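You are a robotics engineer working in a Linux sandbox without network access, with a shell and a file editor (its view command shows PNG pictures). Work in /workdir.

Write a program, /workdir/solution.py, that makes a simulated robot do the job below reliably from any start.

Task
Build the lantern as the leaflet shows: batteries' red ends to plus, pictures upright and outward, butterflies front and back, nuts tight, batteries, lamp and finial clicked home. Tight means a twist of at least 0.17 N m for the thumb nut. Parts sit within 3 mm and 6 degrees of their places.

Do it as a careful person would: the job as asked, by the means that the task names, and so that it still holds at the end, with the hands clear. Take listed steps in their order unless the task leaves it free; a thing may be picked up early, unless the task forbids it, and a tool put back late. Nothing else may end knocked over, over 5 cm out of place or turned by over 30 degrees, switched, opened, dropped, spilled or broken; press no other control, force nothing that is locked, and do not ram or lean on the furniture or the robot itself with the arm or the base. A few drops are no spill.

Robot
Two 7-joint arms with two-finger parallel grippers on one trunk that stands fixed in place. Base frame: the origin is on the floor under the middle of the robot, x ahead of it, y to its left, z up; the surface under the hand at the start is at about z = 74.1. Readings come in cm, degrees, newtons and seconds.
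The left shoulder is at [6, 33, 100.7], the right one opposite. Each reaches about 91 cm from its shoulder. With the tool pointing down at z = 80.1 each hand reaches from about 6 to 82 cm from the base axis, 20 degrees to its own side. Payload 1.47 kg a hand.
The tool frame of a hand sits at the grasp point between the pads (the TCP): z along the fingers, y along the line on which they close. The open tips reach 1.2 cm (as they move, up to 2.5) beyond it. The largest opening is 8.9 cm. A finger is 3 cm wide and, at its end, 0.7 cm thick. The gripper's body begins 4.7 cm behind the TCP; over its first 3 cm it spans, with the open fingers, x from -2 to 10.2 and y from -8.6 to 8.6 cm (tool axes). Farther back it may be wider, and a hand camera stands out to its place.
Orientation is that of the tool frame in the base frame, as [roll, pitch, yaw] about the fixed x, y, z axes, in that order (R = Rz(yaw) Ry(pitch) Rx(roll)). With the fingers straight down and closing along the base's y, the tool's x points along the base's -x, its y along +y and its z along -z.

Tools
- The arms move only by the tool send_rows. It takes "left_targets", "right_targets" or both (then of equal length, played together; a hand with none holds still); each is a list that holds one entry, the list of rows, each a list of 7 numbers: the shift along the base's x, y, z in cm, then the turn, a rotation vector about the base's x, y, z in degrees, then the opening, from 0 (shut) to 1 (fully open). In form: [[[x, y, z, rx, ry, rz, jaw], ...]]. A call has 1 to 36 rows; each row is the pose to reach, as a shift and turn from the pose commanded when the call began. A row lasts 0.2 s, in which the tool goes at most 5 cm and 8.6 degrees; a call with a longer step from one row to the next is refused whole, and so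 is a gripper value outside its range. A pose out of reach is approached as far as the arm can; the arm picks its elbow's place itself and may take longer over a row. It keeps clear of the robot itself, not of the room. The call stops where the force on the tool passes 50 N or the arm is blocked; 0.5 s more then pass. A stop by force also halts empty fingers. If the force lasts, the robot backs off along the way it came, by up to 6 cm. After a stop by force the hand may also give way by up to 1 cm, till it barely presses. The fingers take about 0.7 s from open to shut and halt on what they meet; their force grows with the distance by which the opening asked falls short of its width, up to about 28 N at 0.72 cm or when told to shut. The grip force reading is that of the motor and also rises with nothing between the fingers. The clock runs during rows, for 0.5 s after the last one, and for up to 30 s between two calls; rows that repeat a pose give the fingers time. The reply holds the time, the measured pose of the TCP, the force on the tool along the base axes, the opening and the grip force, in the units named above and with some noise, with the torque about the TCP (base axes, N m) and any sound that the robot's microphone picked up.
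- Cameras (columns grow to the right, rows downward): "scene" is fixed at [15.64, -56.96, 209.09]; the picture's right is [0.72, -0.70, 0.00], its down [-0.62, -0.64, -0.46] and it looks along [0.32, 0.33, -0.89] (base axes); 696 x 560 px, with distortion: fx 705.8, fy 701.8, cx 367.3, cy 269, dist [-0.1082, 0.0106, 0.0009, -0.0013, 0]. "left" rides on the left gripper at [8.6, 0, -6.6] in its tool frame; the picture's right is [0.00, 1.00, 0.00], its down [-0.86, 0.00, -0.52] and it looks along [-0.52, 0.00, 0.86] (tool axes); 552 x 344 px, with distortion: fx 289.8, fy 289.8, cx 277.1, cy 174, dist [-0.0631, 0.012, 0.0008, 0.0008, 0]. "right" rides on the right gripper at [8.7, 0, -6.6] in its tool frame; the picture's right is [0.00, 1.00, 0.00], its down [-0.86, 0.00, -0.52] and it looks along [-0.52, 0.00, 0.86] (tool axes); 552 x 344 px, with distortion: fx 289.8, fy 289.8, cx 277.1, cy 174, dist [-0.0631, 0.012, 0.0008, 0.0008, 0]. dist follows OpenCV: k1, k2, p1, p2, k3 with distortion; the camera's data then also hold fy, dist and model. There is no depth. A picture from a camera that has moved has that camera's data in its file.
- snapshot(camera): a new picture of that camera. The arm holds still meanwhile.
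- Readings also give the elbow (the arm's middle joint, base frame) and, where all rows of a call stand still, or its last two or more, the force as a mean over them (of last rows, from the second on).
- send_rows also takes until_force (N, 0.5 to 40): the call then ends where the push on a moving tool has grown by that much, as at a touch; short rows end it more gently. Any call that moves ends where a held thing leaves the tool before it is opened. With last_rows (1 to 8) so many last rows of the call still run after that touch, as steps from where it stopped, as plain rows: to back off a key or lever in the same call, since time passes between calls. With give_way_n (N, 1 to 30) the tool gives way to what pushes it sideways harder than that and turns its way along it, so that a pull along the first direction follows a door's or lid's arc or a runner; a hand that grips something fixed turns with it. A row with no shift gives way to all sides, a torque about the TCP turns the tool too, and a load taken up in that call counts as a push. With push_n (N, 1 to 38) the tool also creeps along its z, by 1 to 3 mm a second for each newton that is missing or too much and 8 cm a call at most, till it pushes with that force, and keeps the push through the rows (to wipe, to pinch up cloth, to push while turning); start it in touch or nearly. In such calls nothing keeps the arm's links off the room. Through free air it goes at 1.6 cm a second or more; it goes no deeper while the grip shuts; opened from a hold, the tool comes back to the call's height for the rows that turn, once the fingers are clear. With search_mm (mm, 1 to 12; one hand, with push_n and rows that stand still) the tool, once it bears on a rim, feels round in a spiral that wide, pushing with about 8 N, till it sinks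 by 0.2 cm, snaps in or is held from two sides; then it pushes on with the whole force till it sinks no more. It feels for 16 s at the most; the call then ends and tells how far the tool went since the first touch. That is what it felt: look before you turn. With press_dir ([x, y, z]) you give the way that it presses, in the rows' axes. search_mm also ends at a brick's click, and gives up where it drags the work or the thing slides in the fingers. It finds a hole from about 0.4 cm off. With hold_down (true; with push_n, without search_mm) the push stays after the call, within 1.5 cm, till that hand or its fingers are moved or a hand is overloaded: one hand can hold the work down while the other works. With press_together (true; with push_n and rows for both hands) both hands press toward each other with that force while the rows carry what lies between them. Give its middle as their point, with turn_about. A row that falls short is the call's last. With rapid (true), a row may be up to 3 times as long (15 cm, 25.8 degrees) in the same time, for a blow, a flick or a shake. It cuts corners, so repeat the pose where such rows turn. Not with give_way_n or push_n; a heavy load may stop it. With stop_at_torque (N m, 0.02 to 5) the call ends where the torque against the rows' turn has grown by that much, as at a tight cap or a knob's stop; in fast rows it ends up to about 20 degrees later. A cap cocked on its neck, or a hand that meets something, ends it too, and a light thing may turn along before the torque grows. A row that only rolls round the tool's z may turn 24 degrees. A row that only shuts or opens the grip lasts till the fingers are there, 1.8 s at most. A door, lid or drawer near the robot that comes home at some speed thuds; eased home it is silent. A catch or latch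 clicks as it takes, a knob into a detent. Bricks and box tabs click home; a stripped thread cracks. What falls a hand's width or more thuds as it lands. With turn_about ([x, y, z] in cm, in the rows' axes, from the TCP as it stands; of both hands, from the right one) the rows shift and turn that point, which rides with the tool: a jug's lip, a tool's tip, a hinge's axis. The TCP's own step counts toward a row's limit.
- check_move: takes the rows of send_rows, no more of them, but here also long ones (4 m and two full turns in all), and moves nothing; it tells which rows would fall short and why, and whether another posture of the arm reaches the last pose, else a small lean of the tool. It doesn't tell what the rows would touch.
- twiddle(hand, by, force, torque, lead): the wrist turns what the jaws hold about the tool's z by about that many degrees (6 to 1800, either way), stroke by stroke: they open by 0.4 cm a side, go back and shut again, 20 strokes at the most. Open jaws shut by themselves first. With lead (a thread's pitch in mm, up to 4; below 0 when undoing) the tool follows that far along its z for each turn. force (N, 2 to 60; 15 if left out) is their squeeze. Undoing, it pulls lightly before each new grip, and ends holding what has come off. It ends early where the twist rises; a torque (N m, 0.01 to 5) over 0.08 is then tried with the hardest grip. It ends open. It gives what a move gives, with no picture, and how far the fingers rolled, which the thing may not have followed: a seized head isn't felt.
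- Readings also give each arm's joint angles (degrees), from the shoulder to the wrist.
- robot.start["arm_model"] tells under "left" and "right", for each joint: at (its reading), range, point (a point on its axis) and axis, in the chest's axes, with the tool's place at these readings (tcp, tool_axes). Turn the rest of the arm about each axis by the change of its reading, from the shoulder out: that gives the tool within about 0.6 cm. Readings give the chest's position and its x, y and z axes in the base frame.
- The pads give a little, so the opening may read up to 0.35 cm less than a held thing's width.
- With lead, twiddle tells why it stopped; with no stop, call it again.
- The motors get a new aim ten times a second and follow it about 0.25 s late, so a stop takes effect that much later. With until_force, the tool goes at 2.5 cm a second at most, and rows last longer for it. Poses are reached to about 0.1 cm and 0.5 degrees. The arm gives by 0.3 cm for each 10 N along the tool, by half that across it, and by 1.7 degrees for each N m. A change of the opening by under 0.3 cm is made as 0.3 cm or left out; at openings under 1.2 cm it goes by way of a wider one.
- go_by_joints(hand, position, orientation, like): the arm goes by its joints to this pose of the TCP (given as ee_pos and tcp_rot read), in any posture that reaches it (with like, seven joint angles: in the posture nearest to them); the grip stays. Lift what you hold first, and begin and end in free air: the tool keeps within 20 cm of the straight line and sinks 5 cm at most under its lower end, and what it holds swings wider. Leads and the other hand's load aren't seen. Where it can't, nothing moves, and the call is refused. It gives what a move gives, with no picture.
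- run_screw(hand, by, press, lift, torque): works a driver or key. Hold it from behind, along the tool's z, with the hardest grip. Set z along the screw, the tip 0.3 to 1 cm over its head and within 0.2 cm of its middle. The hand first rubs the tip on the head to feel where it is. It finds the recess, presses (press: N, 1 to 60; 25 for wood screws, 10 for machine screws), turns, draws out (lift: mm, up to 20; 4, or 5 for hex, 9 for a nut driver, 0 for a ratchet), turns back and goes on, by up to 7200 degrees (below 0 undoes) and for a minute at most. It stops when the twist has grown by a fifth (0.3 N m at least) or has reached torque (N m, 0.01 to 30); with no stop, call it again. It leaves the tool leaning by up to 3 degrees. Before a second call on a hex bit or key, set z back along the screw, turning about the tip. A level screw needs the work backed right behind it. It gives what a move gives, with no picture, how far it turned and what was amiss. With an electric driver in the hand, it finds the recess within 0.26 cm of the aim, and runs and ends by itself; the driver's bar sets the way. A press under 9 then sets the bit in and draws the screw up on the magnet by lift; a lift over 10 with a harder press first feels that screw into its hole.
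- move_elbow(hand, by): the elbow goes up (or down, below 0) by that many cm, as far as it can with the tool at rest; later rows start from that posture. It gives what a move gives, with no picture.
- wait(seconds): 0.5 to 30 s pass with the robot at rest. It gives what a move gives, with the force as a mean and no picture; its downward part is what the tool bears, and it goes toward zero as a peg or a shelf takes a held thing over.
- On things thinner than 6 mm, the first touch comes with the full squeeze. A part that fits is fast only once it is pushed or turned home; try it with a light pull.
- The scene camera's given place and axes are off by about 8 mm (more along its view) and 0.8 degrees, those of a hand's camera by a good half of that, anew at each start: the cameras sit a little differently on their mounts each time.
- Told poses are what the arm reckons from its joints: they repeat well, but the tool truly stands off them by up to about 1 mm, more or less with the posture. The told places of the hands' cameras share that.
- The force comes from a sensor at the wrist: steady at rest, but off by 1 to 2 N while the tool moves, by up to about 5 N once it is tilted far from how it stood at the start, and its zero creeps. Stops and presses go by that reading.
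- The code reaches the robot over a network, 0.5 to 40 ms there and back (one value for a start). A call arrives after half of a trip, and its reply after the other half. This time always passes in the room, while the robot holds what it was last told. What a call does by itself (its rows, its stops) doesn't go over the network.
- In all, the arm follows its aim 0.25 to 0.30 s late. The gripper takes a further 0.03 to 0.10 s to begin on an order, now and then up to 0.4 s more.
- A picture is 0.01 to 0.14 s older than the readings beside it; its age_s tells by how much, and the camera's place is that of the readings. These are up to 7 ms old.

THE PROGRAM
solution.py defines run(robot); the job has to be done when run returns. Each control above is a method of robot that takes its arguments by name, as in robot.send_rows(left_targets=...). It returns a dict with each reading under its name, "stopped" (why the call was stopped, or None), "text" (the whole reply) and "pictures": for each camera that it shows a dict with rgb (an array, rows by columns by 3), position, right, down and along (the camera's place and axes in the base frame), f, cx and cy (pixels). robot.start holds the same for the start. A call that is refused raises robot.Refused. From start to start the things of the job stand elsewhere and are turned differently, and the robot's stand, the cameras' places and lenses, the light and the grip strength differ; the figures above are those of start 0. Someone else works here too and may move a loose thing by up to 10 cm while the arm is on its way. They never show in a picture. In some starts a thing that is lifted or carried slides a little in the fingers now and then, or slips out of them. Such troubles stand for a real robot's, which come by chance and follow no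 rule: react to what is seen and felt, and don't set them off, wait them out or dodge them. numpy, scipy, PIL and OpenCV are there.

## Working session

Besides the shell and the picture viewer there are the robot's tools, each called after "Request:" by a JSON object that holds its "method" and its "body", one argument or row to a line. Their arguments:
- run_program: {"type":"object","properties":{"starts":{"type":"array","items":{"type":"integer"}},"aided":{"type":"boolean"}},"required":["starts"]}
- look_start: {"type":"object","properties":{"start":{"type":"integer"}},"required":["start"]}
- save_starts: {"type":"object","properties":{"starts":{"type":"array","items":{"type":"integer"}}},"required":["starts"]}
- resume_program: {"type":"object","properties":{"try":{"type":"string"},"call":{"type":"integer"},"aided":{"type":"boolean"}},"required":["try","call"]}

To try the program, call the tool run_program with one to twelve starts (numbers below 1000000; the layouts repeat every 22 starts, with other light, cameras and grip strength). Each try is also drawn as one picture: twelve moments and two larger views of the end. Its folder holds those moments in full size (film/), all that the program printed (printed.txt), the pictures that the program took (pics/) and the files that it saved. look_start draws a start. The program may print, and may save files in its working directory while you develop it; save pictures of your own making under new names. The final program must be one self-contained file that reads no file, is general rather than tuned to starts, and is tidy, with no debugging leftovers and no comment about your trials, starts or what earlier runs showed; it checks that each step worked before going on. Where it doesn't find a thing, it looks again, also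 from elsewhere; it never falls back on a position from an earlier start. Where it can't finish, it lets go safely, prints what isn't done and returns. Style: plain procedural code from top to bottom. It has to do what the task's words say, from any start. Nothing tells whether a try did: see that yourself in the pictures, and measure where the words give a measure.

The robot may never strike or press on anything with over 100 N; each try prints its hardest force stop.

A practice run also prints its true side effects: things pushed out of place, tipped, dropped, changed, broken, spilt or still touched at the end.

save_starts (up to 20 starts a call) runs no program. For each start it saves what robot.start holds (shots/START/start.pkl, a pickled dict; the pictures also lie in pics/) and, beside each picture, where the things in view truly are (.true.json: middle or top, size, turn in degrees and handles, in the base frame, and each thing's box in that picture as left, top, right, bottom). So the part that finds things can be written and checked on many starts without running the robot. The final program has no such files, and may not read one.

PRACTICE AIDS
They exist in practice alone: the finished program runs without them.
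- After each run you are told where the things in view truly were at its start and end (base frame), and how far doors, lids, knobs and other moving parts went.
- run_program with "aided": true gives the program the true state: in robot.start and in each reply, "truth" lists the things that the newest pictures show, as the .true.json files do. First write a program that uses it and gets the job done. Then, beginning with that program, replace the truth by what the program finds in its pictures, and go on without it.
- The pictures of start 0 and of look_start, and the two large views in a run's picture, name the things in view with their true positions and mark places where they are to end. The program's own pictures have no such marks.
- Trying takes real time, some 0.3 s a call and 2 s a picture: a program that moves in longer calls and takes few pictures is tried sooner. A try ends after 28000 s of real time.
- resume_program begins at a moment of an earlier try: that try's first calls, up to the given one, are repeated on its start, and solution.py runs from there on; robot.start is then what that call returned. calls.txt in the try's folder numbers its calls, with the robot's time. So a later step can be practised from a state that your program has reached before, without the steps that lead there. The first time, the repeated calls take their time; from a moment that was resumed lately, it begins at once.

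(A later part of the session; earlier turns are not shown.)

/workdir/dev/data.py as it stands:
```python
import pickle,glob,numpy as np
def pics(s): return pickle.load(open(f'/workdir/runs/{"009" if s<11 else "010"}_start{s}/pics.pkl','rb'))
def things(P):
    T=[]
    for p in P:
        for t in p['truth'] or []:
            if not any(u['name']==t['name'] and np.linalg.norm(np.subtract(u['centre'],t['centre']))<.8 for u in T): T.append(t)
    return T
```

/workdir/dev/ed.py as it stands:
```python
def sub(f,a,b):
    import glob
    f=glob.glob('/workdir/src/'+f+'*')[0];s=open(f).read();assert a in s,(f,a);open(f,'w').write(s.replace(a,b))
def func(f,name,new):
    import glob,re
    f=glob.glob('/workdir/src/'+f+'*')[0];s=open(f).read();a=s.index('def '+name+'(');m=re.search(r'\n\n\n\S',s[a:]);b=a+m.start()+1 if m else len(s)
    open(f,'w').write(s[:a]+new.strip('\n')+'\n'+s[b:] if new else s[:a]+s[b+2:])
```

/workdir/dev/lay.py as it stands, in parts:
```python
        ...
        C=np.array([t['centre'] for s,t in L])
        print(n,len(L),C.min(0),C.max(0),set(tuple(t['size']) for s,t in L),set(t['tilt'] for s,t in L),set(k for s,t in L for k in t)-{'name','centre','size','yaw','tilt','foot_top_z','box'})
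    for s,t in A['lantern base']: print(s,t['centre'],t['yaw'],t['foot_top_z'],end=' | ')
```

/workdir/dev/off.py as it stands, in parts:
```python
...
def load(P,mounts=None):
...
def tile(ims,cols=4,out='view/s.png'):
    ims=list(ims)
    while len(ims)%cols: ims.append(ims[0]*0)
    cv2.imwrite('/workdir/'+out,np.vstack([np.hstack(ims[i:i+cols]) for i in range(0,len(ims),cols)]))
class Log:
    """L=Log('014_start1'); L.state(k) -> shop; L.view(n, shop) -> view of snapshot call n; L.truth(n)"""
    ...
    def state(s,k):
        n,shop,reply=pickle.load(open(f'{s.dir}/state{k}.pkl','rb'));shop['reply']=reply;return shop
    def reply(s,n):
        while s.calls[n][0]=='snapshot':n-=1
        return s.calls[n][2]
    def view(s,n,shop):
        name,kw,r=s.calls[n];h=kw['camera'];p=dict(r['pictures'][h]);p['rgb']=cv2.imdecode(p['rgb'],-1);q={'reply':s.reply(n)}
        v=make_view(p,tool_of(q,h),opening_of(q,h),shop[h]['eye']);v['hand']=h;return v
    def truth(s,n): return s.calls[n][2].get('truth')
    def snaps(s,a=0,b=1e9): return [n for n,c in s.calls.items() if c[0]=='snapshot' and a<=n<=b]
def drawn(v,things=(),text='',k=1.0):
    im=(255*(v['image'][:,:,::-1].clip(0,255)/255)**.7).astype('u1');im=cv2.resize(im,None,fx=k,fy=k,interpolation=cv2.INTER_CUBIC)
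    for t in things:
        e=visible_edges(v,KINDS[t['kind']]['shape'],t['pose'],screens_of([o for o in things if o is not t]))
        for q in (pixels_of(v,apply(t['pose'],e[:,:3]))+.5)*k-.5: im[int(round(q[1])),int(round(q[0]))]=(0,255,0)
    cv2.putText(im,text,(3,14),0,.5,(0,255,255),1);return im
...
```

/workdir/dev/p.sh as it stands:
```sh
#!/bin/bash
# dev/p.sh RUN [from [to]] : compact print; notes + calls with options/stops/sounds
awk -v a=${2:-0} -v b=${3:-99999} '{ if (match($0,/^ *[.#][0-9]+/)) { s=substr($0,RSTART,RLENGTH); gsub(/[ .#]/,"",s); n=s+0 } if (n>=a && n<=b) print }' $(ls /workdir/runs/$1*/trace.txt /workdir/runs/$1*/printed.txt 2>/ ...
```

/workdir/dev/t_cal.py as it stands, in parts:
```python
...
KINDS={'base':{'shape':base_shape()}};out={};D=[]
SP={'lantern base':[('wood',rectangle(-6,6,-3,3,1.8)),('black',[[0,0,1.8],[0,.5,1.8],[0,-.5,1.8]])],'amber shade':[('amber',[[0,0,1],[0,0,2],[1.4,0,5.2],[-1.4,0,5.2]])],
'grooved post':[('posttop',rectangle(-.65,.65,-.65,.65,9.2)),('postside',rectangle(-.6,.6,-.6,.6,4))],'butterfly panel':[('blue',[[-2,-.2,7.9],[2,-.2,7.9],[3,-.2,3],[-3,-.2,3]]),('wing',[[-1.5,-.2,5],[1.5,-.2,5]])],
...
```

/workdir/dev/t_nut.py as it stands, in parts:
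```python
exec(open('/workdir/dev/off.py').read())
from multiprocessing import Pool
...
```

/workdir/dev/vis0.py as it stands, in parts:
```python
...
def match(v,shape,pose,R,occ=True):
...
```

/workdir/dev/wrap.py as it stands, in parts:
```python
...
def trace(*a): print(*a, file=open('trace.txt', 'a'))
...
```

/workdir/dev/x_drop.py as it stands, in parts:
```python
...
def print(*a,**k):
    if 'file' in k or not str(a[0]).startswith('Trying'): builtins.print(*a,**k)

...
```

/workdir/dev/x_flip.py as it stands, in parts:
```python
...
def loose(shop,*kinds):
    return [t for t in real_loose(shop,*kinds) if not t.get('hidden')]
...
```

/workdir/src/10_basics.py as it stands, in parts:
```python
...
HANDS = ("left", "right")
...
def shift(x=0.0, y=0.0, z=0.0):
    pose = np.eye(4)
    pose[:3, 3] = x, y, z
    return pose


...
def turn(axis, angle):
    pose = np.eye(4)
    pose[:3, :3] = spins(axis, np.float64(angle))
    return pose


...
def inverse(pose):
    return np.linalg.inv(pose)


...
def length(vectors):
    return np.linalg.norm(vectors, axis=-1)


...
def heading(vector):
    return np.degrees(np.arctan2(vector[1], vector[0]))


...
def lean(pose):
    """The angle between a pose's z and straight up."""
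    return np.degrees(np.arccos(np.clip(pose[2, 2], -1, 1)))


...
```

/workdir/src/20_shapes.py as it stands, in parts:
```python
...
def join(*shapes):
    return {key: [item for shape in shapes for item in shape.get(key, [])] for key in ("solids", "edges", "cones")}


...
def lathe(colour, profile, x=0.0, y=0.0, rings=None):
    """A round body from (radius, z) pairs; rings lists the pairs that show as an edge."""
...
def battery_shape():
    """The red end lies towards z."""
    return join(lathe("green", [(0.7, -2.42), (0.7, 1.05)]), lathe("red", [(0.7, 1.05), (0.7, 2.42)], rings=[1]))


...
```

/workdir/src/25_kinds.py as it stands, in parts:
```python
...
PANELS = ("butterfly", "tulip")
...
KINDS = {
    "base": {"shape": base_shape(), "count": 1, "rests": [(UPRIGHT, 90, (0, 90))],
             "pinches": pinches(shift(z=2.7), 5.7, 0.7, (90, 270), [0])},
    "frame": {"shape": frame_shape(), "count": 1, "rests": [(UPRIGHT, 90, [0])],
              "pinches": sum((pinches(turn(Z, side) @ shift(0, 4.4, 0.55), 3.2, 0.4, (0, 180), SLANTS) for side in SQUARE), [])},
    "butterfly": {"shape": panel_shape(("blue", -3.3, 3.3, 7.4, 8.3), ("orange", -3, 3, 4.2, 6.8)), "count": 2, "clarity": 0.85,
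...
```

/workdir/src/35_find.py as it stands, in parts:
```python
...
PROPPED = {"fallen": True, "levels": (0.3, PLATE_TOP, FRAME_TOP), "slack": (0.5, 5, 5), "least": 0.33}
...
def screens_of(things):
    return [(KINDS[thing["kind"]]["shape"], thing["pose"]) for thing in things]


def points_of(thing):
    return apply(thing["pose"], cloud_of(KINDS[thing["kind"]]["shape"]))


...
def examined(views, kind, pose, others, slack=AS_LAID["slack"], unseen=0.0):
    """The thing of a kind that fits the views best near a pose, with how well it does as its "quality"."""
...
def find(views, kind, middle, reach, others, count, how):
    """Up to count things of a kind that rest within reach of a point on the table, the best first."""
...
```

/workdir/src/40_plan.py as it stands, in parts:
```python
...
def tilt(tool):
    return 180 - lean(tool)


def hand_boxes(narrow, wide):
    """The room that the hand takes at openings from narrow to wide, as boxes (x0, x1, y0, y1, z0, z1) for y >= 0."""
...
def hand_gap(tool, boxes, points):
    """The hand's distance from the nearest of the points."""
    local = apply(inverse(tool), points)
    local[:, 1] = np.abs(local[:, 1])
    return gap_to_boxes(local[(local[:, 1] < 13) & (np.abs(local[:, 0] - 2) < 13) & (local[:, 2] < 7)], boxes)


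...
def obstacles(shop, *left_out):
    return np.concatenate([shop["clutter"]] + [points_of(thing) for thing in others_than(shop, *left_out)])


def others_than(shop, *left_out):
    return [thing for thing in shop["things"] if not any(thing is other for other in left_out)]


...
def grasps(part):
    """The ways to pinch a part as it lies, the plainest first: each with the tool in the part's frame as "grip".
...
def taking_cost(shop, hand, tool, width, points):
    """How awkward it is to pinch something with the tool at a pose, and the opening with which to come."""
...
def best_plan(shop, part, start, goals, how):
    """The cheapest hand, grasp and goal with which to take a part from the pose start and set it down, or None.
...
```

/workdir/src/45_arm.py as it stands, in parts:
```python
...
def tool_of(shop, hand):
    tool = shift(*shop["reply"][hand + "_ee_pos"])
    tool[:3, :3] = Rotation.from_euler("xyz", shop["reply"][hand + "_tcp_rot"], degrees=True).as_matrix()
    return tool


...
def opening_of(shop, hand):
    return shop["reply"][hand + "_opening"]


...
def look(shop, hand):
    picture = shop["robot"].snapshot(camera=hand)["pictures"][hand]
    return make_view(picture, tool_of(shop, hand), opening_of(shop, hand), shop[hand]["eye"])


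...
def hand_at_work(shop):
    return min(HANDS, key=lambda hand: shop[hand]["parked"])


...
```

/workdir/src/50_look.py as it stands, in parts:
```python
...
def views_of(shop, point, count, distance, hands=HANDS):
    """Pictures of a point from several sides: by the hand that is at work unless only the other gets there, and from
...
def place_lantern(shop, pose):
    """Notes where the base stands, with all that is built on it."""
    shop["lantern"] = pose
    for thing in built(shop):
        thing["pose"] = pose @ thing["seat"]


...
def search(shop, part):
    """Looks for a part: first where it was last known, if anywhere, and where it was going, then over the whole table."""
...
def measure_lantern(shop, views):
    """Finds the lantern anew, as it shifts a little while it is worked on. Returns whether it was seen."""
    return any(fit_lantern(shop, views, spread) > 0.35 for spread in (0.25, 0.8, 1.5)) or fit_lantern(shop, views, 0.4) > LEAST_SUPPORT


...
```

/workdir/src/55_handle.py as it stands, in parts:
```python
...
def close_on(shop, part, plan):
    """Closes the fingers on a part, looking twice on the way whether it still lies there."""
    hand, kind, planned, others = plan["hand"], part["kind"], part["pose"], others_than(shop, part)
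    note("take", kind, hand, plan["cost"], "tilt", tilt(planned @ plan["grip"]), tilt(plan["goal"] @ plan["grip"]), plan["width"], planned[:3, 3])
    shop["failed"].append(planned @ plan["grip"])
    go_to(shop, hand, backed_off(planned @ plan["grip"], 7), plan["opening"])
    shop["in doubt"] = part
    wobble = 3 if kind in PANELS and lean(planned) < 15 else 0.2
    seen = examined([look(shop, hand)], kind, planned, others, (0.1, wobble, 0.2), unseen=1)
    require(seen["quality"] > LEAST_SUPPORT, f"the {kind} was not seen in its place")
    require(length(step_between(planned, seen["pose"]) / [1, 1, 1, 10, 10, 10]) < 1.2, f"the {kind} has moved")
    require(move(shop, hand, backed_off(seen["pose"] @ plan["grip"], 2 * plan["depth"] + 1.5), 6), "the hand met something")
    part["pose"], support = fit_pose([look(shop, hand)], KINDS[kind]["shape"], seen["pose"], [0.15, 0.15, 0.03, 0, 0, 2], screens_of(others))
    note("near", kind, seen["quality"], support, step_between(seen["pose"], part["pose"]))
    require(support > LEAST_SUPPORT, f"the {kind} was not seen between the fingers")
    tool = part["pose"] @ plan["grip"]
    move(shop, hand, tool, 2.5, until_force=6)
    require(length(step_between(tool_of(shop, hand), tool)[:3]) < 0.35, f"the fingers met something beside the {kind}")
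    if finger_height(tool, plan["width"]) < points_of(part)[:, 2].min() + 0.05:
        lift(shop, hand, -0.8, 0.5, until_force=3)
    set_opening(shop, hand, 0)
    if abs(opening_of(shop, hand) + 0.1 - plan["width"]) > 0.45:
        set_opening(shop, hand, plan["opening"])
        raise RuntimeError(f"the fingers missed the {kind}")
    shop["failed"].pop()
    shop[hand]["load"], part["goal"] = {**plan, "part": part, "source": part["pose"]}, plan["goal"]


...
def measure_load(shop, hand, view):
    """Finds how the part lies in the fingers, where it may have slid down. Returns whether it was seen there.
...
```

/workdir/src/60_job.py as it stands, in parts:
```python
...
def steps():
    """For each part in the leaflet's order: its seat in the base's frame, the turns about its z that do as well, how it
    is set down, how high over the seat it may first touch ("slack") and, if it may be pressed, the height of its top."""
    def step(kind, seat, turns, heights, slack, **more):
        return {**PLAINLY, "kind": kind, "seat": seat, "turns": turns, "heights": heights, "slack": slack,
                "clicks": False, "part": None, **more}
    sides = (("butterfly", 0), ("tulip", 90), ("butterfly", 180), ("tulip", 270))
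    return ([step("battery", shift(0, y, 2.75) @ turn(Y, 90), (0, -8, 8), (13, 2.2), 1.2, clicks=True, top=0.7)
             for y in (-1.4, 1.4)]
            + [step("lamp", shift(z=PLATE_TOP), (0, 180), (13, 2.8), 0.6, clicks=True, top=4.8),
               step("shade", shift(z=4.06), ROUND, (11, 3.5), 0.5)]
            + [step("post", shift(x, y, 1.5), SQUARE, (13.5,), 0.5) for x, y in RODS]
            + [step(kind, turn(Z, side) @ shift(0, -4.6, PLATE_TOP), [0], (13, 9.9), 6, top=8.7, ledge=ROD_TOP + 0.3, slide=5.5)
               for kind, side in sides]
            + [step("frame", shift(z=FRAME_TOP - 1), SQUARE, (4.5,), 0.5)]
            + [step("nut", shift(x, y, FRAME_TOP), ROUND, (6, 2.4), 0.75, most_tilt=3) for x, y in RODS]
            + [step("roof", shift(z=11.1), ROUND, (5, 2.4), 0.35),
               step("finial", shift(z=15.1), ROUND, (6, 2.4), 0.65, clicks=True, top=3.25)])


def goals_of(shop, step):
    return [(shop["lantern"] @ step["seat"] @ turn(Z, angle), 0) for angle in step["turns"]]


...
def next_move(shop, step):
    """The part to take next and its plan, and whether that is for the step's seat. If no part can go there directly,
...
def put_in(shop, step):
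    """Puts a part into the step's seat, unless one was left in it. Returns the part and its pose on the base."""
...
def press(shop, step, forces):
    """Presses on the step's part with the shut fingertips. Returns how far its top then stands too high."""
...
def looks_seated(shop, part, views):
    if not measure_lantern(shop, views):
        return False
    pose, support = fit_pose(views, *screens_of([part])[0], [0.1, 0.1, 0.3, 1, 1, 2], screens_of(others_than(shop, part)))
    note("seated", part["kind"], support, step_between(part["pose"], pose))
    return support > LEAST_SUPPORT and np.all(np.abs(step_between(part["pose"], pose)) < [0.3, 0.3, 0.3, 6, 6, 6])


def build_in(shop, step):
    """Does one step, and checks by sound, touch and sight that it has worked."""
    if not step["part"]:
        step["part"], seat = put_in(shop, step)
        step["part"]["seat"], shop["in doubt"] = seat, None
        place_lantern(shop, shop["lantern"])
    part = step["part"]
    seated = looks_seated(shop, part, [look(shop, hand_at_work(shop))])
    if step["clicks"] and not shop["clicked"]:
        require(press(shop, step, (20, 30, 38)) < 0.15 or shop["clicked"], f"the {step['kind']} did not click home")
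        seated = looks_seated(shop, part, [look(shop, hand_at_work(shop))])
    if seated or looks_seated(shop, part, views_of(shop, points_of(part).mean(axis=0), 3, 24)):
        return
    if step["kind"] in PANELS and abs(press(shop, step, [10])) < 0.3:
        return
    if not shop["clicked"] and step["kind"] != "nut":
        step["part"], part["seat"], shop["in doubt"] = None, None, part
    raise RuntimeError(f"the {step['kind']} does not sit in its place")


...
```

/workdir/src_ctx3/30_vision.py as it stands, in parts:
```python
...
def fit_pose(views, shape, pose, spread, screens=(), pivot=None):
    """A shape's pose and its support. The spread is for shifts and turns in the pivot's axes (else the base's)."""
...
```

```bash
cd /workdir; cat > dev/t_batt.py <<'E'
exec(open('/workdir/dev/off.py').read())
import re,multiprocessing as mp
def note(*a): pass
def one(d):
    out=[]
    try: L=Log(d.split('/')[-1])
    except Exception: return out
    for k in (0,1):
        try: n0=pickle.load(open(f'{L.dir}/state{k}.pkl','rb'))[0]
        except Exception: continue
        ev=[(int(m[1]),m[2]) for m in re.finditer(r'#(\d+) t\d+ (take|near|load|touch|TROUBLE|set down|DROP)',L.txt) if int(m[1])>=n0]
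        while ev and ev[0][1]!='take': ev.pop(0)
        if [e[1] for e in ev[:5]]!=['take','near','load','load','touch']: continue
        res=[]
        for var in range(4):
            shop=L.state(k);sn=L.snaps(ev[0][0]+1,ev[4][0]);V=[L.view(n,shop) for n in sn[-4:]];hand=V[0]['hand']
            part=min(loose(shop,'battery'),key=lambda t:length(t['pose'][:3,3]-V[1]['tool'][:3,3]));others=others_than(shop,part)
            p=part['pose'] if var==0 else shift(z=shop['table']-points_of(part)[:,2].min())@part['pose']
            seen=examined(V[:1],'battery',p,others,(0.1 if var==0 else 0.01,0.2,0.2),unseen=1)
            near,s=fit_pose(V[1:2],KINDS['battery']['shape'],seen['pose'],[0.15,0.15,0.03 if var==0 else 0.01,0,0,2],screens_of(others))
            tool=tool_of({'reply':L.reply(sn[-3]+2)},hand);w=opening_of({'reply':L.reply(sn[-1])},hand)
            if w>2 or tilt(tool)>50: break
            rel=inverse(tool)@near;rel[1,3]=0
            shop[hand]['load']={'part':part,'grip':inverse(rel),'width':1.4,'depth':0.35}
            for n,v in zip(sn[-2:],V[2:]):
                shop['reply']=L.reply(n)
                if var<2: measure_load(shop,hand,v)
                elif var==2: part['pose']=v['tool']@rel
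                else:
                    part['pose']=fit_pose([v],KINDS['battery']['shape'],v['tool']@rel,[0.08,0.04,0.02,0.3,1.5,1.5],pivot=shift(*(v['tool']@rel)[:3,3])@turn(Z,heading(tool[:3,1])-90))[0]
                measure_lantern(shop,[v])
            tr=L.truth(sn[-1]);b=[t for t in tr if t['name']=='lantern base'][0]
            c=min([t for t in tr if t['name']=='battery'],key=lambda t:length(t['centre']-part['pose'][:3,3]))
            e=(part['pose'][:3,3]-shop['lantern'][:3,3])-(np.array(c['centre'])-[*b['centre'][:2],b['foot_top_z'][0]])
            R=turn(Z,heading(V[3]['tool'][:3,0]))[:3,:3]
            res.append(R.T@e)
        else: out.append((d[-11:],k,np.array(res)))
    return out
R=sum(mp.Pool(6).map(one,sorted(glob.glob('/workdir/runs/02[257]_start*'))),[])
A=np.array([r[2] for r in R]);print(len(A))
for var in range(4): print(var,'mean',A[:,var].mean(0),'sd',A[:,var].std(0),'x range',A[:,var,0].min().round(2),A[:,var,0].max().round(2))
for r in R:
    if abs(r[2][0,0])>0.17: print(r[0],r[1],r[2][:,0])
E
nproc; timeout 550 python dev/t_batt.py 2>&1| cut -c1-200 | tail -30
```

```text
2
57
0 mean [-0.12 -0.   -0.13] sd [0.09 0.05 0.07] x range -0.27 0.08
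1 mean [-0.1  -0.01 -0.1 ] sd [0.1  0.05 0.09] x range -0.41 0.13
2 mean [-0.   -0.01 -0.03] sd [0.08 0.05 0.06] x range -0.18 0.2
3 mean [-0.03 -0.01 -0.02] sd [0.08 0.05 0.06] x range -0.22 0.18
022_start57 0 [-0.22 -0.19  0.17  0.01]
022_start58 0 [-0.19 -0.19 -0.04 -0.09]
022_start59 0 [-0.2  -0.19 -0.07 -0.08]
022_start62 1 [-0.18 -0.12 -0.09 -0.02]
022_start63 1 [-0.18 -0.27 -0.03 -0.07]
022_start64 0 [-0.21 -0.17 -0.02 -0.09]
022_start65 0 [-0.2  -0.08 -0.06 -0.05]
025_start78 0 [-0.26 -0.21 -0.18 -0.22]
025_start80 0 [-0.22 -0.21 -0.09 -0.16]
025_start82 0 [-0.25 -0.2  -0.07 -0.14]
025_start85 0 [-0.22 -0.13 -0.11 -0.14]
025_start85 1 [-0.18 -0.19 -0.01  0.01]
025_start86 0 [-0.21 -0.13 -0.03 -0.13]
27_start100 0 [-0.24 -0.16 -0.06 -0.07]
27_start100 1 [-0.23 -0.21 -0.14 -0.17]
027_start89 1 [-0.19 -0.16 -0.08 -0.14]
027_start90 0 [-0.23 -0.29 -0.04 -0.11]
027_start91 1 [-0.21 -0.17 -0.14 -0.15]
027_start92 0 [-0.26 -0.41 -0.01 -0.02]
027_start92 1 [-0.27 -0.18 -0.11 -0.05]
027_start94 1 [-0.2  -0.21 -0.05 -0.12]
027_start97 0 [-0.17 -0.11 -0.02 -0.02]
```

```bash
cd /workdir; cat > /tmp/c.py <<'E'
import glob,re,collections,numpy as np
np.set_printoptions(precision=2,suppress=True,linewidth=200)
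D=collections.defaultdict(list)
for f in sorted(glob.glob('/workdir/runs/02[257]*/trace.txt')):
    cur=None
    for l in open(f):
        m=re.match(r'#\d+ t\d+ (take|load) (\w+) (.*)',l)
        if not m: continue
        if m[1]=='take': cur=np.zeros(6);D[m[2]].append(cur)
        elif cur is not None: cur+=np.array(re.search(r'\[(.*)\]',l)[1].split(),float)
for k,v in D.items():
    v=np.array([x for x in v if x.any()]);print(k,len(v),'x',np.percentile(v[:,0],[0,10,50,90,100]),'z',np.percentile(v[:,2],[0,3,10,50,90,100]))
print(sorted([(round(float(x[2]),2),round(float(x[0]),2)) for x in D['battery']])[:10])
print(sorted([(round(float(x[2]),2),round(float(x[0]),2)) for x in D['nut']])[:10])
E
python /tmp/c.py
```

```text
base 28 x [-0.07 -0.06  0.01  0.05  0.12] z [-0.23 -0.18 -0.08  0.    0.07  0.09]
battery 82 x [-0.19 -0.11  0.01  0.09  0.29] z [-0.3  -0.2  -0.09  0.04  0.16  0.26]
lamp 35 x [-0.16 -0.06 -0.01  0.05  0.11] z [-0.13 -0.12 -0.1  -0.02  0.08  0.12]
shade 37 x [-0.19 -0.15 -0.04  0.05  0.19] z [-0.21 -0.16 -0.1   0.02  0.11  0.21]
post 148 x [-0.1  -0.04 -0.01  0.03  0.07] z [-1.74 -0.24 -0.08  0.02  0.1   0.15]
butterfly 79 x [-418.79   -0.16    0.01    0.08    0.19] z [-128.88   -0.45   -0.31   -0.06    0.05    0.18]
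tulip 67 x [-0.45 -0.16  0.01  0.12  0.32] z [-0.7  -0.61 -0.31 -0.08  0.06  0.22]
frame 31 x [-0.09 -0.04 -0.01  0.06  0.12] z [-1.1  -0.53 -0.11  0.03  0.06  0.13]
nut 138 x [-0.76 -0.12 -0.04  0.03  0.28] z [-5.62 -0.2  -0.04  0.07  0.16  0.35]
roof 26 x [-0.1  -0.07 -0.03  0.04  0.06] z [-0.06 -0.04 -0.03  0.06  0.14  0.16]
finial 28 x [-0.11 -0.03  0.01  0.09  0.38] z [-0.09 -0.08 -0.06  0.02  0.09  0.17]
[(-0.3, 0.2), (-0.23, 0.2), (-0.21, 0.01), (-0.19, -0.02), (-0.16, 0.21), (-0.13, -0.12), (-0.13, 0.16), (-0.09, 0.04), (-0.09, 0.05), (-0.09, 0.29)]
[(-5.62, 0.06), (-0.3, -0.11), (-0.29, -0.11), (-0.25, 0.28), (-0.2, 0.02), (-0.18, -0.76), (-0.17, -0.08), (-0.14, 0.0), (-0.1, -0.08), (-0.1, -0.03)]
```

```bash
cd /workdir; python - <<'E'
s=open('dev/t_batt.py').read()
s=s.replace("            shop=L.state(k);sn=","            r,h=[(0.7,2.42),(0.68,2.42),(0.7,2.38),(0.685,2.39)][var];KINDS['battery']['shape']=join(lathe('green',[(r,-h),(r,1.05)]),lathe('red',[(r,1.05),(r,h)],rings=[1]))\n            shop=L.state(k);sn=")
s=s.replace("if var<2: measure_load","if var<4: measure_load").replace("mp.Pool(6)","mp.Pool(2)").replace(">0.17",">0.37")
open('dev/t_batt2.py','w').write(s)
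E
timeout 570 python dev/t_batt2.py 2>&1| cut -c1-200 | tail -30
```

```text
57
0 mean [-0.12 -0.   -0.13] sd [0.09 0.05 0.07] x range -0.27 0.08
1 mean [-0.04 -0.01 -0.02] sd [0.11 0.05 0.08] x range -0.29 0.22
2 mean [-0.02 -0.   -0.03] sd [0.08 0.05 0.08] x range -0.28 0.18
3 mean [ 0.01 -0.01  0.02] sd [0.09 0.05 0.09] x range -0.24 0.23
```

```bash
cd /workdir; grep -E "^#|STOP|heard|thud" runs/027_start95/trace.txt | grep -v " lantern " | awk 'NR>14' | cut -c1-150 | head -90 | grep -v pushed
```

```text
#86 t159 pressed battery 1.12
#87 t161 TROUBLE the battery did not click home
#96 t171 seated battery 0.31 [0.1 0.26 0.22 0.15 -0.13 2.18]
#103 t190 pressed battery 0.95
#104 t192 TROUBLE the battery did not click home
#113 t202 seated battery 0.31 [0.07 0.18 0.34 0.06 -0.05 0.9]
#120 t219 pressed battery 1.05
#121 t221 TROUBLE the battery did not click home
#130 t233 seated battery 0.32 [0.14 0.09 -0.11 -0.01 0.01 -0.28]
#137 t250 pressed battery 0.87
#138 t251 TROUBLE the battery did not click home
#147 t261 seated battery 0.12 [0.08 0.03 -0.08 -0.13 0.12 -1.12]
#155 t283 pressed battery 0.98
#156 t285 TROUBLE the battery did not click home
#165 t297 seated battery 0.29 [-0.17 0.11 0.48 -0.09 0.09 -1.55]
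#172 t314 pressed battery -0.62
#174 t316 seated battery 0.13 [0.02 0.15 -0.39 -0.28 0.26 -0.5]
#182 t329 seated battery 0.16 [-0.23 -0.04 0.11 -0.18 0.18 -2.36]
#182 t329 TROUBLE the battery does not sit in its place
#194 t355 candidate battery 1.0 [56.29 3.23 76.38] 111.16 0.72
#200 t366 confirm battery [56.29 3.24 76.41] 112.3 0.79
#200 t366 drag battery left 0.0 [56.04 3.15 79.87] [4.86 -4.86 0.0]
#215 t431 candidate battery 1.0 [56.35 2.31 76.51] 73.03 0.71
#221 t438 confirm battery [56.37 2.28 76.59] 73.35 0.68
#221 t438 drag battery left 0.0 [55.8 2.36 79.99] [4.68 -4.68 0.0]
#235 t498 candidate battery 1.0 [56.46 2.27 76.43] 86.63 0.45
#241 t506 confirm battery [56.37 2.33 76.42] 75.65 0.64
#241 t506 drag battery left 0.0 [55.87 2.38 79.78] [4.66 -4.66 0.0]
#255 t565 candidate battery 1.0 [56.41 2.5 76.77] 84.36 0.48
#261 t576 confirm battery [56.38 2.33 76.43] 74.01 0.71
#261 t576 drag battery left 0.0 [55.8 2.41 79.82] [4.69 -4.69 0.0]
#275 t631 candidate battery 1.0 [56.46 2.39 76.56] 83.5 0.53
#281 t640 confirm battery [56.38 2.31 76.41] 74.92 0.69
#281 t640 drag battery left 0.0 [55.86 2.39 79.78] [4.68 -4.68 0.0]
#295 t700 candidate battery 1.0 [56.4 2.33 76.41] 74.49 0.63
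#301 t708 confirm battery [56.37 2.35 76.36] 73.59 0.65
#301 t708 drag battery left 0.0 [55.8 2.46 79.76] [4.71 -4.71 0.0]
#315 t768 candidate battery 1.0 [56.49 2.39 76.63] 91.15 0.51
#321 t779 confirm battery [56.42 2.51 76.81] 89.11 0.51
#321 t779 drag battery left 0.0 [56.14 2.53 79.95] [4.41 -4.41 0.0]
#335 t838 candidate battery 1.0 [56.33 2.28 76.45] 80.84 0.53
#341 t844 confirm battery [56.36 2.34 76.39] 80.07 0.66
#341 t844 drag battery left 0.0 [55.87 2.41 79.69] [4.6 -4.6 0.0]
#380 t928 candidate battery 1.0 [56.31 2.38 76.32] 82.35 0.59
#386 t943 confirm battery [56.36 2.36 76.36] 82.28 0.71
#386 t943 drag battery left 0.0 [55.96 2.41 79.62] [4.57 -4.57 0.0]
#427 t1029 candidate battery 1.0 [56.21 2.3 76.41] 77.24 0.55
#433 t1043 confirm battery [56.35 2.3 76.35] 77.13 0.8
#433 t1043 drag battery left 0.0 [55.87 2.37 79.7] [4.65 -4.65 0.0]
#449 t1106 candidate battery 1.0 [56.46 2.36 76.53] 84.65 0.51
#455 t1115 confirm battery [56.35 2.32 76.37] 75.58 0.68
#455 t1115 GIVING UP nts)
#456 t1117 END cpu 656.33
```

```bash
cd /workdir; cat dev/ed.py | head -30; cat > /tmp/e.py <<'E'
exec(open('/workdir/dev/ed.py').read())
sub('20','[(0.7, -2.42), (0.7, 1.05)]), lathe("red", [(0.7, 1.05), (0.7, 2.42)]','[(0.7, -2.38), (0.7, 1.05)]), lathe("red", [(0.7, 1.05), (0.7, 2.38)]')
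sub('55','''    """Closes the fingers on a part, looking twice on the way whether it still lies there."""
    hand, kind, planned, others = plan["hand"], part["kind"], part["pose"], others_than(shop, part)
''','''    """Closes the fingers on a part, looking twice on the way whether it still lies there. As one picture does not
    tell a height, a part that seems to be nearly on the table is taken to be on it."""
    hand, kind, others, over = plan["hand"], part["kind"], others_than(shop, part), points_of(part)[:, 2].min() - shop["table"]
    planned = shift(z=-over * (abs(over) < 0.4)) @ part["pose"]
''')
sub('55','(0.1, wobble, 0.2), unseen=1','(0.02, wobble, 0.2), unseen=1')
sub('55','[0.15, 0.15, 0.03, 0, 0, 2]','[0.15, 0.15, 0.02, 0, 0, 2]')
sub('60','(13, 2.2), 1.2, clicks=True','(13, 2.2), 1.05, clicks=True')
func('60','build_in','''def build_in(shop, step):
    """Does one step, and checks by sound, touch and sight that it has worked. If not, the part is loose again."""
    if not step["part"]:
        step["part"], seat = put_in(shop, step)
        step["part"]["seat"], shop["in doubt"] = seat, None
        place_lantern(shop, shop["lantern"])
    part, home = step["part"], True
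    seated = looks_seated(shop, part, [look(shop, hand_at_work(shop))])
    if step["clicks"] and not shop["clicked"]:
        home = press(shop, step, (20, 30, 38)) < 0.15 or shop["clicked"]
        seated = looks_seated(shop, part, [look(shop, hand_at_work(shop))])
    if home and (seated or looks_seated(shop, part, views_of(shop, points_of(part).mean(axis=0), 3, 24))):
        return
    if step["kind"] in PANELS and abs(press(shop, step, [10])) < 0.3:
        return
    if not shop["clicked"] and step["kind"] != "nut":
        step["part"], part["seat"], shop["in doubt"] = None, None, part
    raise RuntimeError(f"the {step['kind']} does not sit in its place")
''')
E
python /tmp/e.py
cat > /tmp/a.py <<'E'
exec(open('/workdir/dev/off.py').read())
for k in KINDS:
    for r in KINDS[k].get('rests',[])+KINDS[k].get('falls',[]): print(k,round(lean(r[0])),points_of({'kind':k,'pose':r[0]})[:,2].min().round(2),end='; ')
print()
L=Log('027_start95');shop=L.state(0);shop['reply']=L.reply(95)
part=loose(shop,'battery')[0];shop['things']=others_than(shop,part)
V=[L.view(n,shop) for n in (91,93,95)]
measure_lantern(shop,V)
st=steps()[0];goal=goals_of(shop,st)[0][0]
a=examined(V,'battery',goal,shop['things'],PROPPED['slack']);print(a['quality'],a['pose'][:3,3],lean(a['pose']))
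f=find(V,'battery',np.r_[goal[:2,3],shop['table']],(18,18),shop['things'],3,PROPPED)
for a in f: print(a['quality'],a['pose'][:3,3],lean(a['pose']))
a=examined(V,'battery',f[0]['pose'],shop['things'],PROPPED['slack']);print(a['quality'],a['pose'][:3,3],lean(a['pose']))
shop['things'].append(a)
p=best_plan(shop,a,a['pose'],goals_of(shop,st),st);print(p and (p['cost'],p['width'],p['opening'],tilt(a['pose']@p['grip'])))
E
timeout 300 python /tmp/a.py | cut -c1-450 | head -14
```

```text
def sub(f,a,b):
    import glob
    f=glob.glob('/workdir/src/'+f+'*')[0];s=open(f).read();assert a in s,(f,a);open(f,'w').write(s.replace(a,b))
def func(f,name,new):
    import glob,re
    f=glob.glob('/workdir/src/'+f+'*')[0];s=open(f).read();a=s.index('def '+name+'(');m=re.search(r'\n\n\n\S',s[a:]);b=a+m.start()+1 if m else len(s)
    open(f,'w').write(s[:a]+new.strip('\n')+'\n'+s[b:] if new else s[:a]+s[b+2:])
base 0 0.0; frame 0 0.0; butterfly 0 0.6; butterfly 90 -0.0; tulip 0 0.6; tulip 90 -0.0; panel's back 90 -0.0; leaflet 30 -0.1; roof 0 0.0; lamp 0 0.0; shade 0 0.0; shade 90 -0.0; post 0 0.0; post 90 -0.0; battery 90 -0.0; finial 0 0.0; finial 84 -0.06; finial 123 -0.01; finial 180 0.0; nut 0 0.0; nut 180 -0.0; nut 90 0.0; 
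note lantern 0.58 [ 0.03 -0.01 -0.02  0.   -0.    0.08] 783
0.7854764570021814 [54.45  4.64 76.41] 111.69466286962464
0.7877848939192154 [54.45  4.64 76.41] 111.78290895869384
0.7953186544643508 [54.45  4.65 76.41] 112.27459780535563
None
```

```bash
cd /workdir; cat >> /tmp/a.py <<'E'
G=grasps(a);print(len(G),a['pose'][2,:3])
points=obstacles(shop,a);beside=points[points[:,2]>points_of(a)[:,2].min()+.4]
for g in G[:10]:
    t=a['pose']@g['grip'];print(g['width'],round(g['depth'],2),round(tilt(t)),round(hand_gap(t,hand_boxes(g['width'],g['width']+.7),beside),2),[taking_cost(shop,h,t,g['width'],beside)[0] for h in HANDS],round(tilt(goal@g['grip'])))
E
timeout 300 python /tmp/a.py | cut -c1-150 | tail -11
```

```text
54 [-0.93  0.02 -0.38]
1.4 0.35 2 0.42 [np.float64(2.406895541199507), np.float64(2.6482673799231176)] 20
1.4 0.35 2 0.42 [np.float64(2.4068823062331504), np.float64(2.406352843122138)] 20
1.4 0.35 6 0.18 [inf, inf] 28
1.4 0.35 6 -0.46 [inf, inf] 28
1.4 0.35 12 -0.4 [inf, inf] 10
1.4 0.35 12 -0.4 [inf, inf] 10
1.4 0.35 13 -1.68 [inf, inf] 35
1.4 0.35 13 -0.68 [inf, inf] 35
1.4 0.35 7 0.19 [np.float64(4.877016731269531), np.float64(4.947922311458195)] 21
1.4 0.35 7 0.19 [np.float64(4.877013952206836), np.float64(4.880940047276846)] 21
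```

```bash
cd /workdir; cat >> /tmp/a.py <<'E'
p=next_move(shop,st);print('next',p[0] is a,p[1] and p[1]['cost'],p[2])
shop['things']=[t for t in shop['things'] if t['kind']!='battery' or t is a]
p=next_move(shop,st);print('next',p[0] is a,p[1] and p[1]['cost'],p[2])
shop['things']=others_than(shop,a)
for lo,hi in((195,200),(216,221)):
  V=[L.view(n,shop) for n in L.snaps(lo,hi)];measure_lantern(shop,V)
  a=find(V,'battery',np.r_[goal[:2,3],shop['table']],(8,8),shop['things'],3,PROPPED)[0];shop['things'].append(a)
  G=grasps(a);print(len(G),a['pose'][2,:3],(inverse(shop['lantern'])@a['pose'])[:3,2:].T)
  points=obstacles(shop,a);beside=points[points[:,2]>points_of(a)[:,2].min()+.4]
  print(sorted([round(float(hand_gap(a['pose']@g['grip'],hand_boxes(g['width'],g['width']+.7),beside)),2) for g in G])[-6:])
  shop['things']=others_than(shop,a)
E
timeout 400 python /tmp/a.py | cut -c1-150 | tail -10
```

```text
next True 7.3211540860450155 False
next True 7.3211540860450155 False
note lantern 0.6 [-0.11  0.02 -0.03 -0.   -0.   -0.02] 780
54 [-0.93  0.   -0.37] [[ 0.81 -0.45 -0.37]
 [-0.65  0.82  3.35]]
[-0.42, -0.42, -0.42, -0.15, -0.14, -0.14]
note lantern 0.6 [ 0.04  0.01  0.03 -0.   -0.   -0.01] 776
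60 [-0.96 -0.01  0.28] [[ 0.55 -0.79  0.28]
 [-0.03  1.53  3.49]]
[-0.58, -0.51, -0.46, -0.37, -0.23, -0.17]
```

```bash
cd /workdir; grep -n -E "take frame" runs/027_start94/trace.txt | head -3; n=$(grep -E "take frame" runs/027_start94/trace.txt | head -1 | sed 's/#\([0-9]*\).*/\1/'); PAT=. W=200 dev/p.sh 027_start94 $n $((n+24)) | cut -c1-170 | grep -v "lantern 0" | head -30;  grep -E "^#" runs/027_start94/trace.txt | grep -v " lantern " | tail -22 | cut -c1-120
```

```text
588:#526 t795 take frame right 2.21 tilt 0.2 0.0 3.2 [72.74 -28.86 73.23]
#526 t795 seated tulip 0.94 [0 -0.03 -0.06 -0.17 -0.02 0.03]
#526 t795 === STEP 12.0 frame cpu 95.47
#526 t795 take frame right 2.21 tilt 0.2 0 3.2 [72.74 -28.86 73.23]
   .527 send r  [35.95 8.82 94.51] F [-0.3 -0.2 -0.4] T [0.04 -0.04 0.02] o 4.85
   .528 go_b r  [68.39 -28.0 82.81] F [-0.4 -0.1 -0.3] T [0.03 -0.06 0.01] o 4.85
   .530 send r  [68.47 -28.25 78.29] F [0 -0.4 -0.1] T [0.06 0 0.01] o 4.85
#531 t802 near frame 0.95 0.95 [0.03 0.01 0.01 0 0 0.01]
   .532 send r {'until_force': 6} [68.44 -28.13 75.87] F [-0.1 -0.5 0] T [0.1 -0.03 0.01] o 4.85
   .533 send r  [68.49 -28.15 75.9] F [-1.0 0.3 2.6] T [-0.16 0.15 -0.05] o 3.14
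   .534 send r  [68.42 -28.17 78.79] F [-0.2 -0.3 -1.2] T [0.06 0 0.0] o 3.14
   .535 send r  [68.42 -28.1 93.35] F [-0.3 -0.3 -1.5] T [0.06 -0.02 0.02] o 3.14
   .536 go_b r  [66.3 -21.67 93.46] F [-0.2 -0.6 -1.1] T [0.1 -0.01 0.01] o 3.14
   .537 go_b r  [63.49 -15.59 93.68] F [-0.1 -0.5 -1.0] T [0.07 -0.01 0.01] o 3.14
   .538 go_b r  [59.99 -10.0 93.85] F [-0.1 -0.4 -1.0] T [0.05 -0.02 0.01] o 3.14
   .539 go_b r  [55.92 -4.99 93.83] F [-0.3 -0.5 -1.2] T [0.06 -0.06 0] o 3.14
   .540 go_b r  [51.46 -0.6 93.81] F [-0.2 -0.3 -1.1] T [0.06 -0.05 0.02] o 3.14
   .541 go_b r  [46.54 3.12 93.74] F [-0.2 -0.4 -0.3] T [0.08 -0.03 0.01] o 0 stopped (right hand): the held thing left the tool
#541 t816 TROUBLE the hand was stopped on its way across
   .542 send r  [46.54 3.12 93.75] F [-0.1 -0.4 -0.5] T [0.08 -0.02 0.01] o 3.7
   .543 send r  [46.49 3.09 96.73] F [-0.5 -0.3 -0.7] T [0.06 -0.09 0.01] o 3.7
   .544 go_b r  [42.02 14.56 100.74] F [-0.2 -0.5 -0.5] T [0.1 -0.04 0.01] o 3.7
   .545 send r  [42.02 14.55 100.73] F [-0.3 -0.4 -0.3] T [0.08 -0.06 0.01] o 8.88
   .547 go_b r  [25.4 -2.18 100.73] F [-0.4 -0.2 -0.3] T [0.04 -0.06 0.02] o 8.88
   .549 go_b r  [46.55 -2.17 100.74] F [-0.2 -0.3 -0.6] T [0.07 -0.02 0.01] o 8.88
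#461 t704 TROUBLE the butterfly has moved
#471 t728 candidate butterfly 0.0 [82.11 1.69 73.9] 0.23 0.72
#473 t730 confirm butterfly [82.47 1.63 73.98] 2.94 0.88
#473 t730 take butterfly left 9.85 tilt 30.93 28.0 7.8 [82.47 1.63 73.98]
#478 t734 near butterfly 0.83 0.8 [0.0 0.02 -0.02 0.0 -0.0 -0.4]
#492 t752 load butterfly 0.65 [-0.06 -0.06 -0.11 0.09 0.02 -0.05]
#494 t753 load butterfly 0.66 [0.02 0.02 0.04 0.12 -0.34 0.35]
#496 t758 in butterfly 4.34
#499 t760 seated butterfly 0.66 [0.12 0.12 0.28 0.1 0.71 -0.04]
#499 t760 === STEP 11.0 tulip cpu 94.79
#499 t760 take tulip right 8.09 tilt 19.79 20.0 7.8 [80.34 -8.71 73.91]
#505 t771 near tulip 0.99 0.87 [0.01 0.03 0.01 -0.0 -0.0 0.08]
#519 t787 load tulip 0.75 [0.03 -0.01 -0.08 0.13 -0.12 -0.24]
#521 t788 load tulip 0.78 [0.01 0.03 -0.06 0.14 0.07 0.15]
#523 t793 in tulip 4.13
#526 t795 seated tulip 0.94 [-0.0 -0.03 -0.06 -0.17 -0.02 0.03]
#526 t795 === STEP 12.0 frame cpu 95.47
#526 t795 take frame right 2.21 tilt 0.2 0.0 3.2 [72.74 -28.86 73.23]
#531 t802 near frame 0.95 0.95 [0.03 0.01 0.01 0.0 -0.0 0.01]
#541 t816 TROUBLE the hand was stopped on its way across
#661 t964 GIVING UP ine 1476, in persist
#662 t972 END cpu 131.48
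```

```bash
cd /workdir; cat > /tmp/a.py <<'E'
exec(open('/workdir/dev/off.py').read())
import re
L=Log('027_start94');shop=L.state(12)
n=int(re.search(r'#(\d+) t\d+ take frame',L.txt)[1])
ns=L.snaps(n+1)[1:7]
tile([drawn(L.view(n,shop),[],str(n)) for n in ns],3)
for t in L.truth(ns[-1]):
    if 'frame' in t['name'] or 'base' in t['name']: print(t)
E
python /tmp/a.py | cut -c1-250
```

```text
{'name': 'lantern base', 'centre': [35.9, 3.9, 79.7], 'size': [13.6, 13.6, 12.8], 'yaw': -90.0, 'tilt': 0, 'foot_top_z': [73.3, 86.2]}
{'name': 'top frame', 'centre': [40.8, -1.3, 81.3], 'size': [12.0, 12.0, 1.0], 'yaw': 119.0, 'tilt': 66, 'foot_top_z': [75.3, 87.4]}
```

View /workdir/view/s.png

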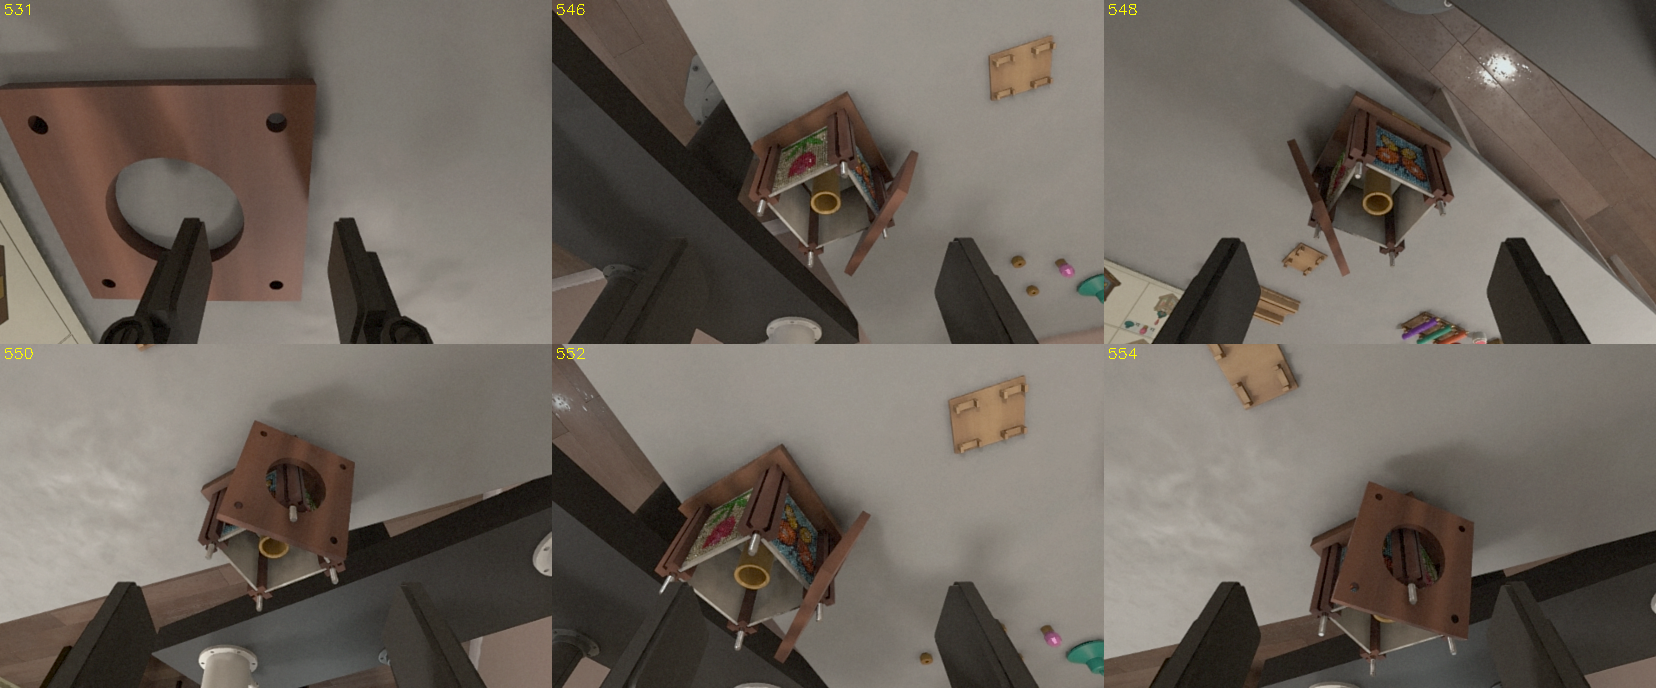

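```bash
cd /workdir; n=$(grep -E "left the tool" runs/027_start98/trace.txt | tail -1 | sed 's/ *\.\([0-9]*\).*/\1/'); grep -c "left the tool" runs/027_start98/trace.txt; PAT=. W=200 dev/p.sh 027_start98 $((n-12)) $((n+6)) | cut -c1-170 | grep -v "lantern 0" | head -30; cat > /tmp/a.py <<E
exec(open('/workdir/dev/off.py').read())
L=Log('027_start98');shop=L.state(13)
ns=L.snaps($n-12)[:9]
tile([drawn(L.view(n,shop),[],str(n)) for n in ns],3)
for n in ns[:6]: print(n,[(t['centre'],t['tilt']) for t in L.truth(n) if 'nut' in t['name']])
E
python /tmp/a.py | cut -c1-250; grep -h -B3 "left the tool" runs/02[257]*/trace.txt | grep "left the tool" | awk '{print $2,$4,$5,$6}' | tr '\n' ';' | cut -c1-1200
```

```text
2
   .533 send r  [46.57 -4.88 95.39] F [0.1 -0.1 -0.1] T [0.01 0.01 -0.01] o 2.76 stops so far: 1, the hardest at 50 N
#534 t956 seated nut 0.74 [-0.02 0.06 -0.11 0.05 -0.17 0]
#534 t956 === STEP 14.0 nut cpu 80.03
#534 t956 take nut right 3.51 tilt 0.08 0 2.24 [64.9 -16.71 74.38]
   .535 go_b r  [65.0 -16.76 84.21] F [0.5 -0.1 -0.2] T [0.01 0.05 -0.01] o 2.76 stops so far: 1, the hardest at 50 N
   .536 send r  [64.94 -16.78 84.22] F [0.4 -0.3 -0.3] T [0.05 0.05 -0.01] o 3.84 stops so far: 1, the hardest at 50 N
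   .538 send r  [64.68 -16.69 79.55] F [0.4 -0.2 -0.1] T [0.01 0.06 -0.02] o 3.84 stops so far: 1, the hardest at 50 N
#539 t962 near nut 0.99 0.77 [-0.06 0.04 0.01 0 0.0 0]
   .540 send r {'until_force': 6} [64.74 -16.78 77.15] F [0.9 -0.1 -0.1] T [0.01 0.12 0] o 3.84 stops so far: 1, the hardest at 50 N
   .541 send r  [64.73 -16.78 77.13] F [0.7 -0.2 -0.3] T [0.02 0.1 0] o 2.28 stops so far: 1, the hardest at 50 N
   .542 send r  [64.7 -16.78 80.15] F [0.1 -0.3 -0.5] T [0.03 0 0.0] o 2.28 stops so far: 1, the hardest at 50 N
   .543 send r  [64.74 -16.74 84.62] F [0.4 0.1 -0.6] T [-0.03 0.06 -0.02] o 2.28 stops so far: 1, the hardest at 50 N
   .544 go_b r  [61.33 -10.48 87.32] F [0.2 -0.3 -0.8] T [0.06 0.05 -0.01] o 2.28 stops so far: 1, the hardest at 50 N
   .545 go_b r  [57.1 -4.72 90.06] F [0.6 -0.1 -0.1] T [0 0.08 -0.02] o 0 heard: thud stops so far: 1, the hardest at 50 N stopped (right hand): the held thing left the t
#545 t970 TROUBLE the hand was stopped on its way across
   .546 send r  [57.1 -4.72 90.07] F [0.6 -0.1 -0.1] T [0.01 0.09 -0.03] o 2.81 stops so far: 1, the hardest at 50 N
   .547 send r  [57.04 -4.72 93.16] F [0.2 -0.2 -0.7] T [0.03 0.02 -0.02] o 2.81 stops so far: 1, the hardest at 50 N
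   .548 go_b r  [48.17 10.31 101.91] F [0.5 -0.2 -0.2] T [0.02 0.06 -0.01] o 2.81 heard: thud stops so far: 1, the hardest at 50 N
   .549 send r  [48.17 10.31 101.91] F [0.2 0 -0.4] T [0 0.03 -0.01] o 8.83 stops so far: 1, the hardest at 50 N
   .551 go_b r  [52.6 -6.38 101.9] F [0.1 -0.1 -0.3] T [0.01 0.02 0] o 8.83 stops so far: 1, the hardest at 50 N
534 [([64.9, -16.8, 75.3], 0)]
537 [([64.9, -16.8, 75.3], 0)]
539 [([64.9, -16.8, 75.3], 0)]
550 [([-14.0, -34.7, 1.8], 90)]
552 [([-14.6, -35.0, 1.8], 90)]
554 [([-14.6, -35.0, 1.8], 90)]
send [48.43 -26.15 80.48];go_b [62.73 -24.13 91.32];send [71.91 -48.48 88.51];go_b [59.03 -11.42 94.32];send [77.96 6.09 87.5];send [43.93 21.48 87.33];go_b [40.18 -3.34 99.91];go_b [41.94 1.15 93.95];go_b [43.94 0.84 92.62];go_b [44.31 2.63 92.46];send [54.1 -35.84 89.01];send [54.34 -35.86 89.13];send [54.15 -35.89 88.56];go_b [56.3 27.19 99.71];go_b [47.8 26.46 99.88];go_b [50.59 7.16 100.82];go_b [73.46 22.1 100.65];send [42.36 22.24 77.62];go_b [44.74 14.56 101.55];go_b [59.3 -14.48 81.96];send [62.14 -27.89 80.18];go_b [43.81 -20.19 94.62];send [49.67 -19.54 80.2];send [67.16 35.92 96.64];send [69.35 34.13 88.03];send [54.51 -18.56 94.14];go_b [22.86 -16.35 94.9];send [63.79 -25.25 86.36];go_b [47.66 -36.22 80.78];send [59.71 -39.3 84.73];go_b [50.01 17.95 100.33];go_b [55.75 -9.97 92.92];send [59.63 20.13 93.45];go_b [46.54 3.12 93.74];send [57.69 31.87 99.54];go_b [57.1 -4.72 90.06];
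```

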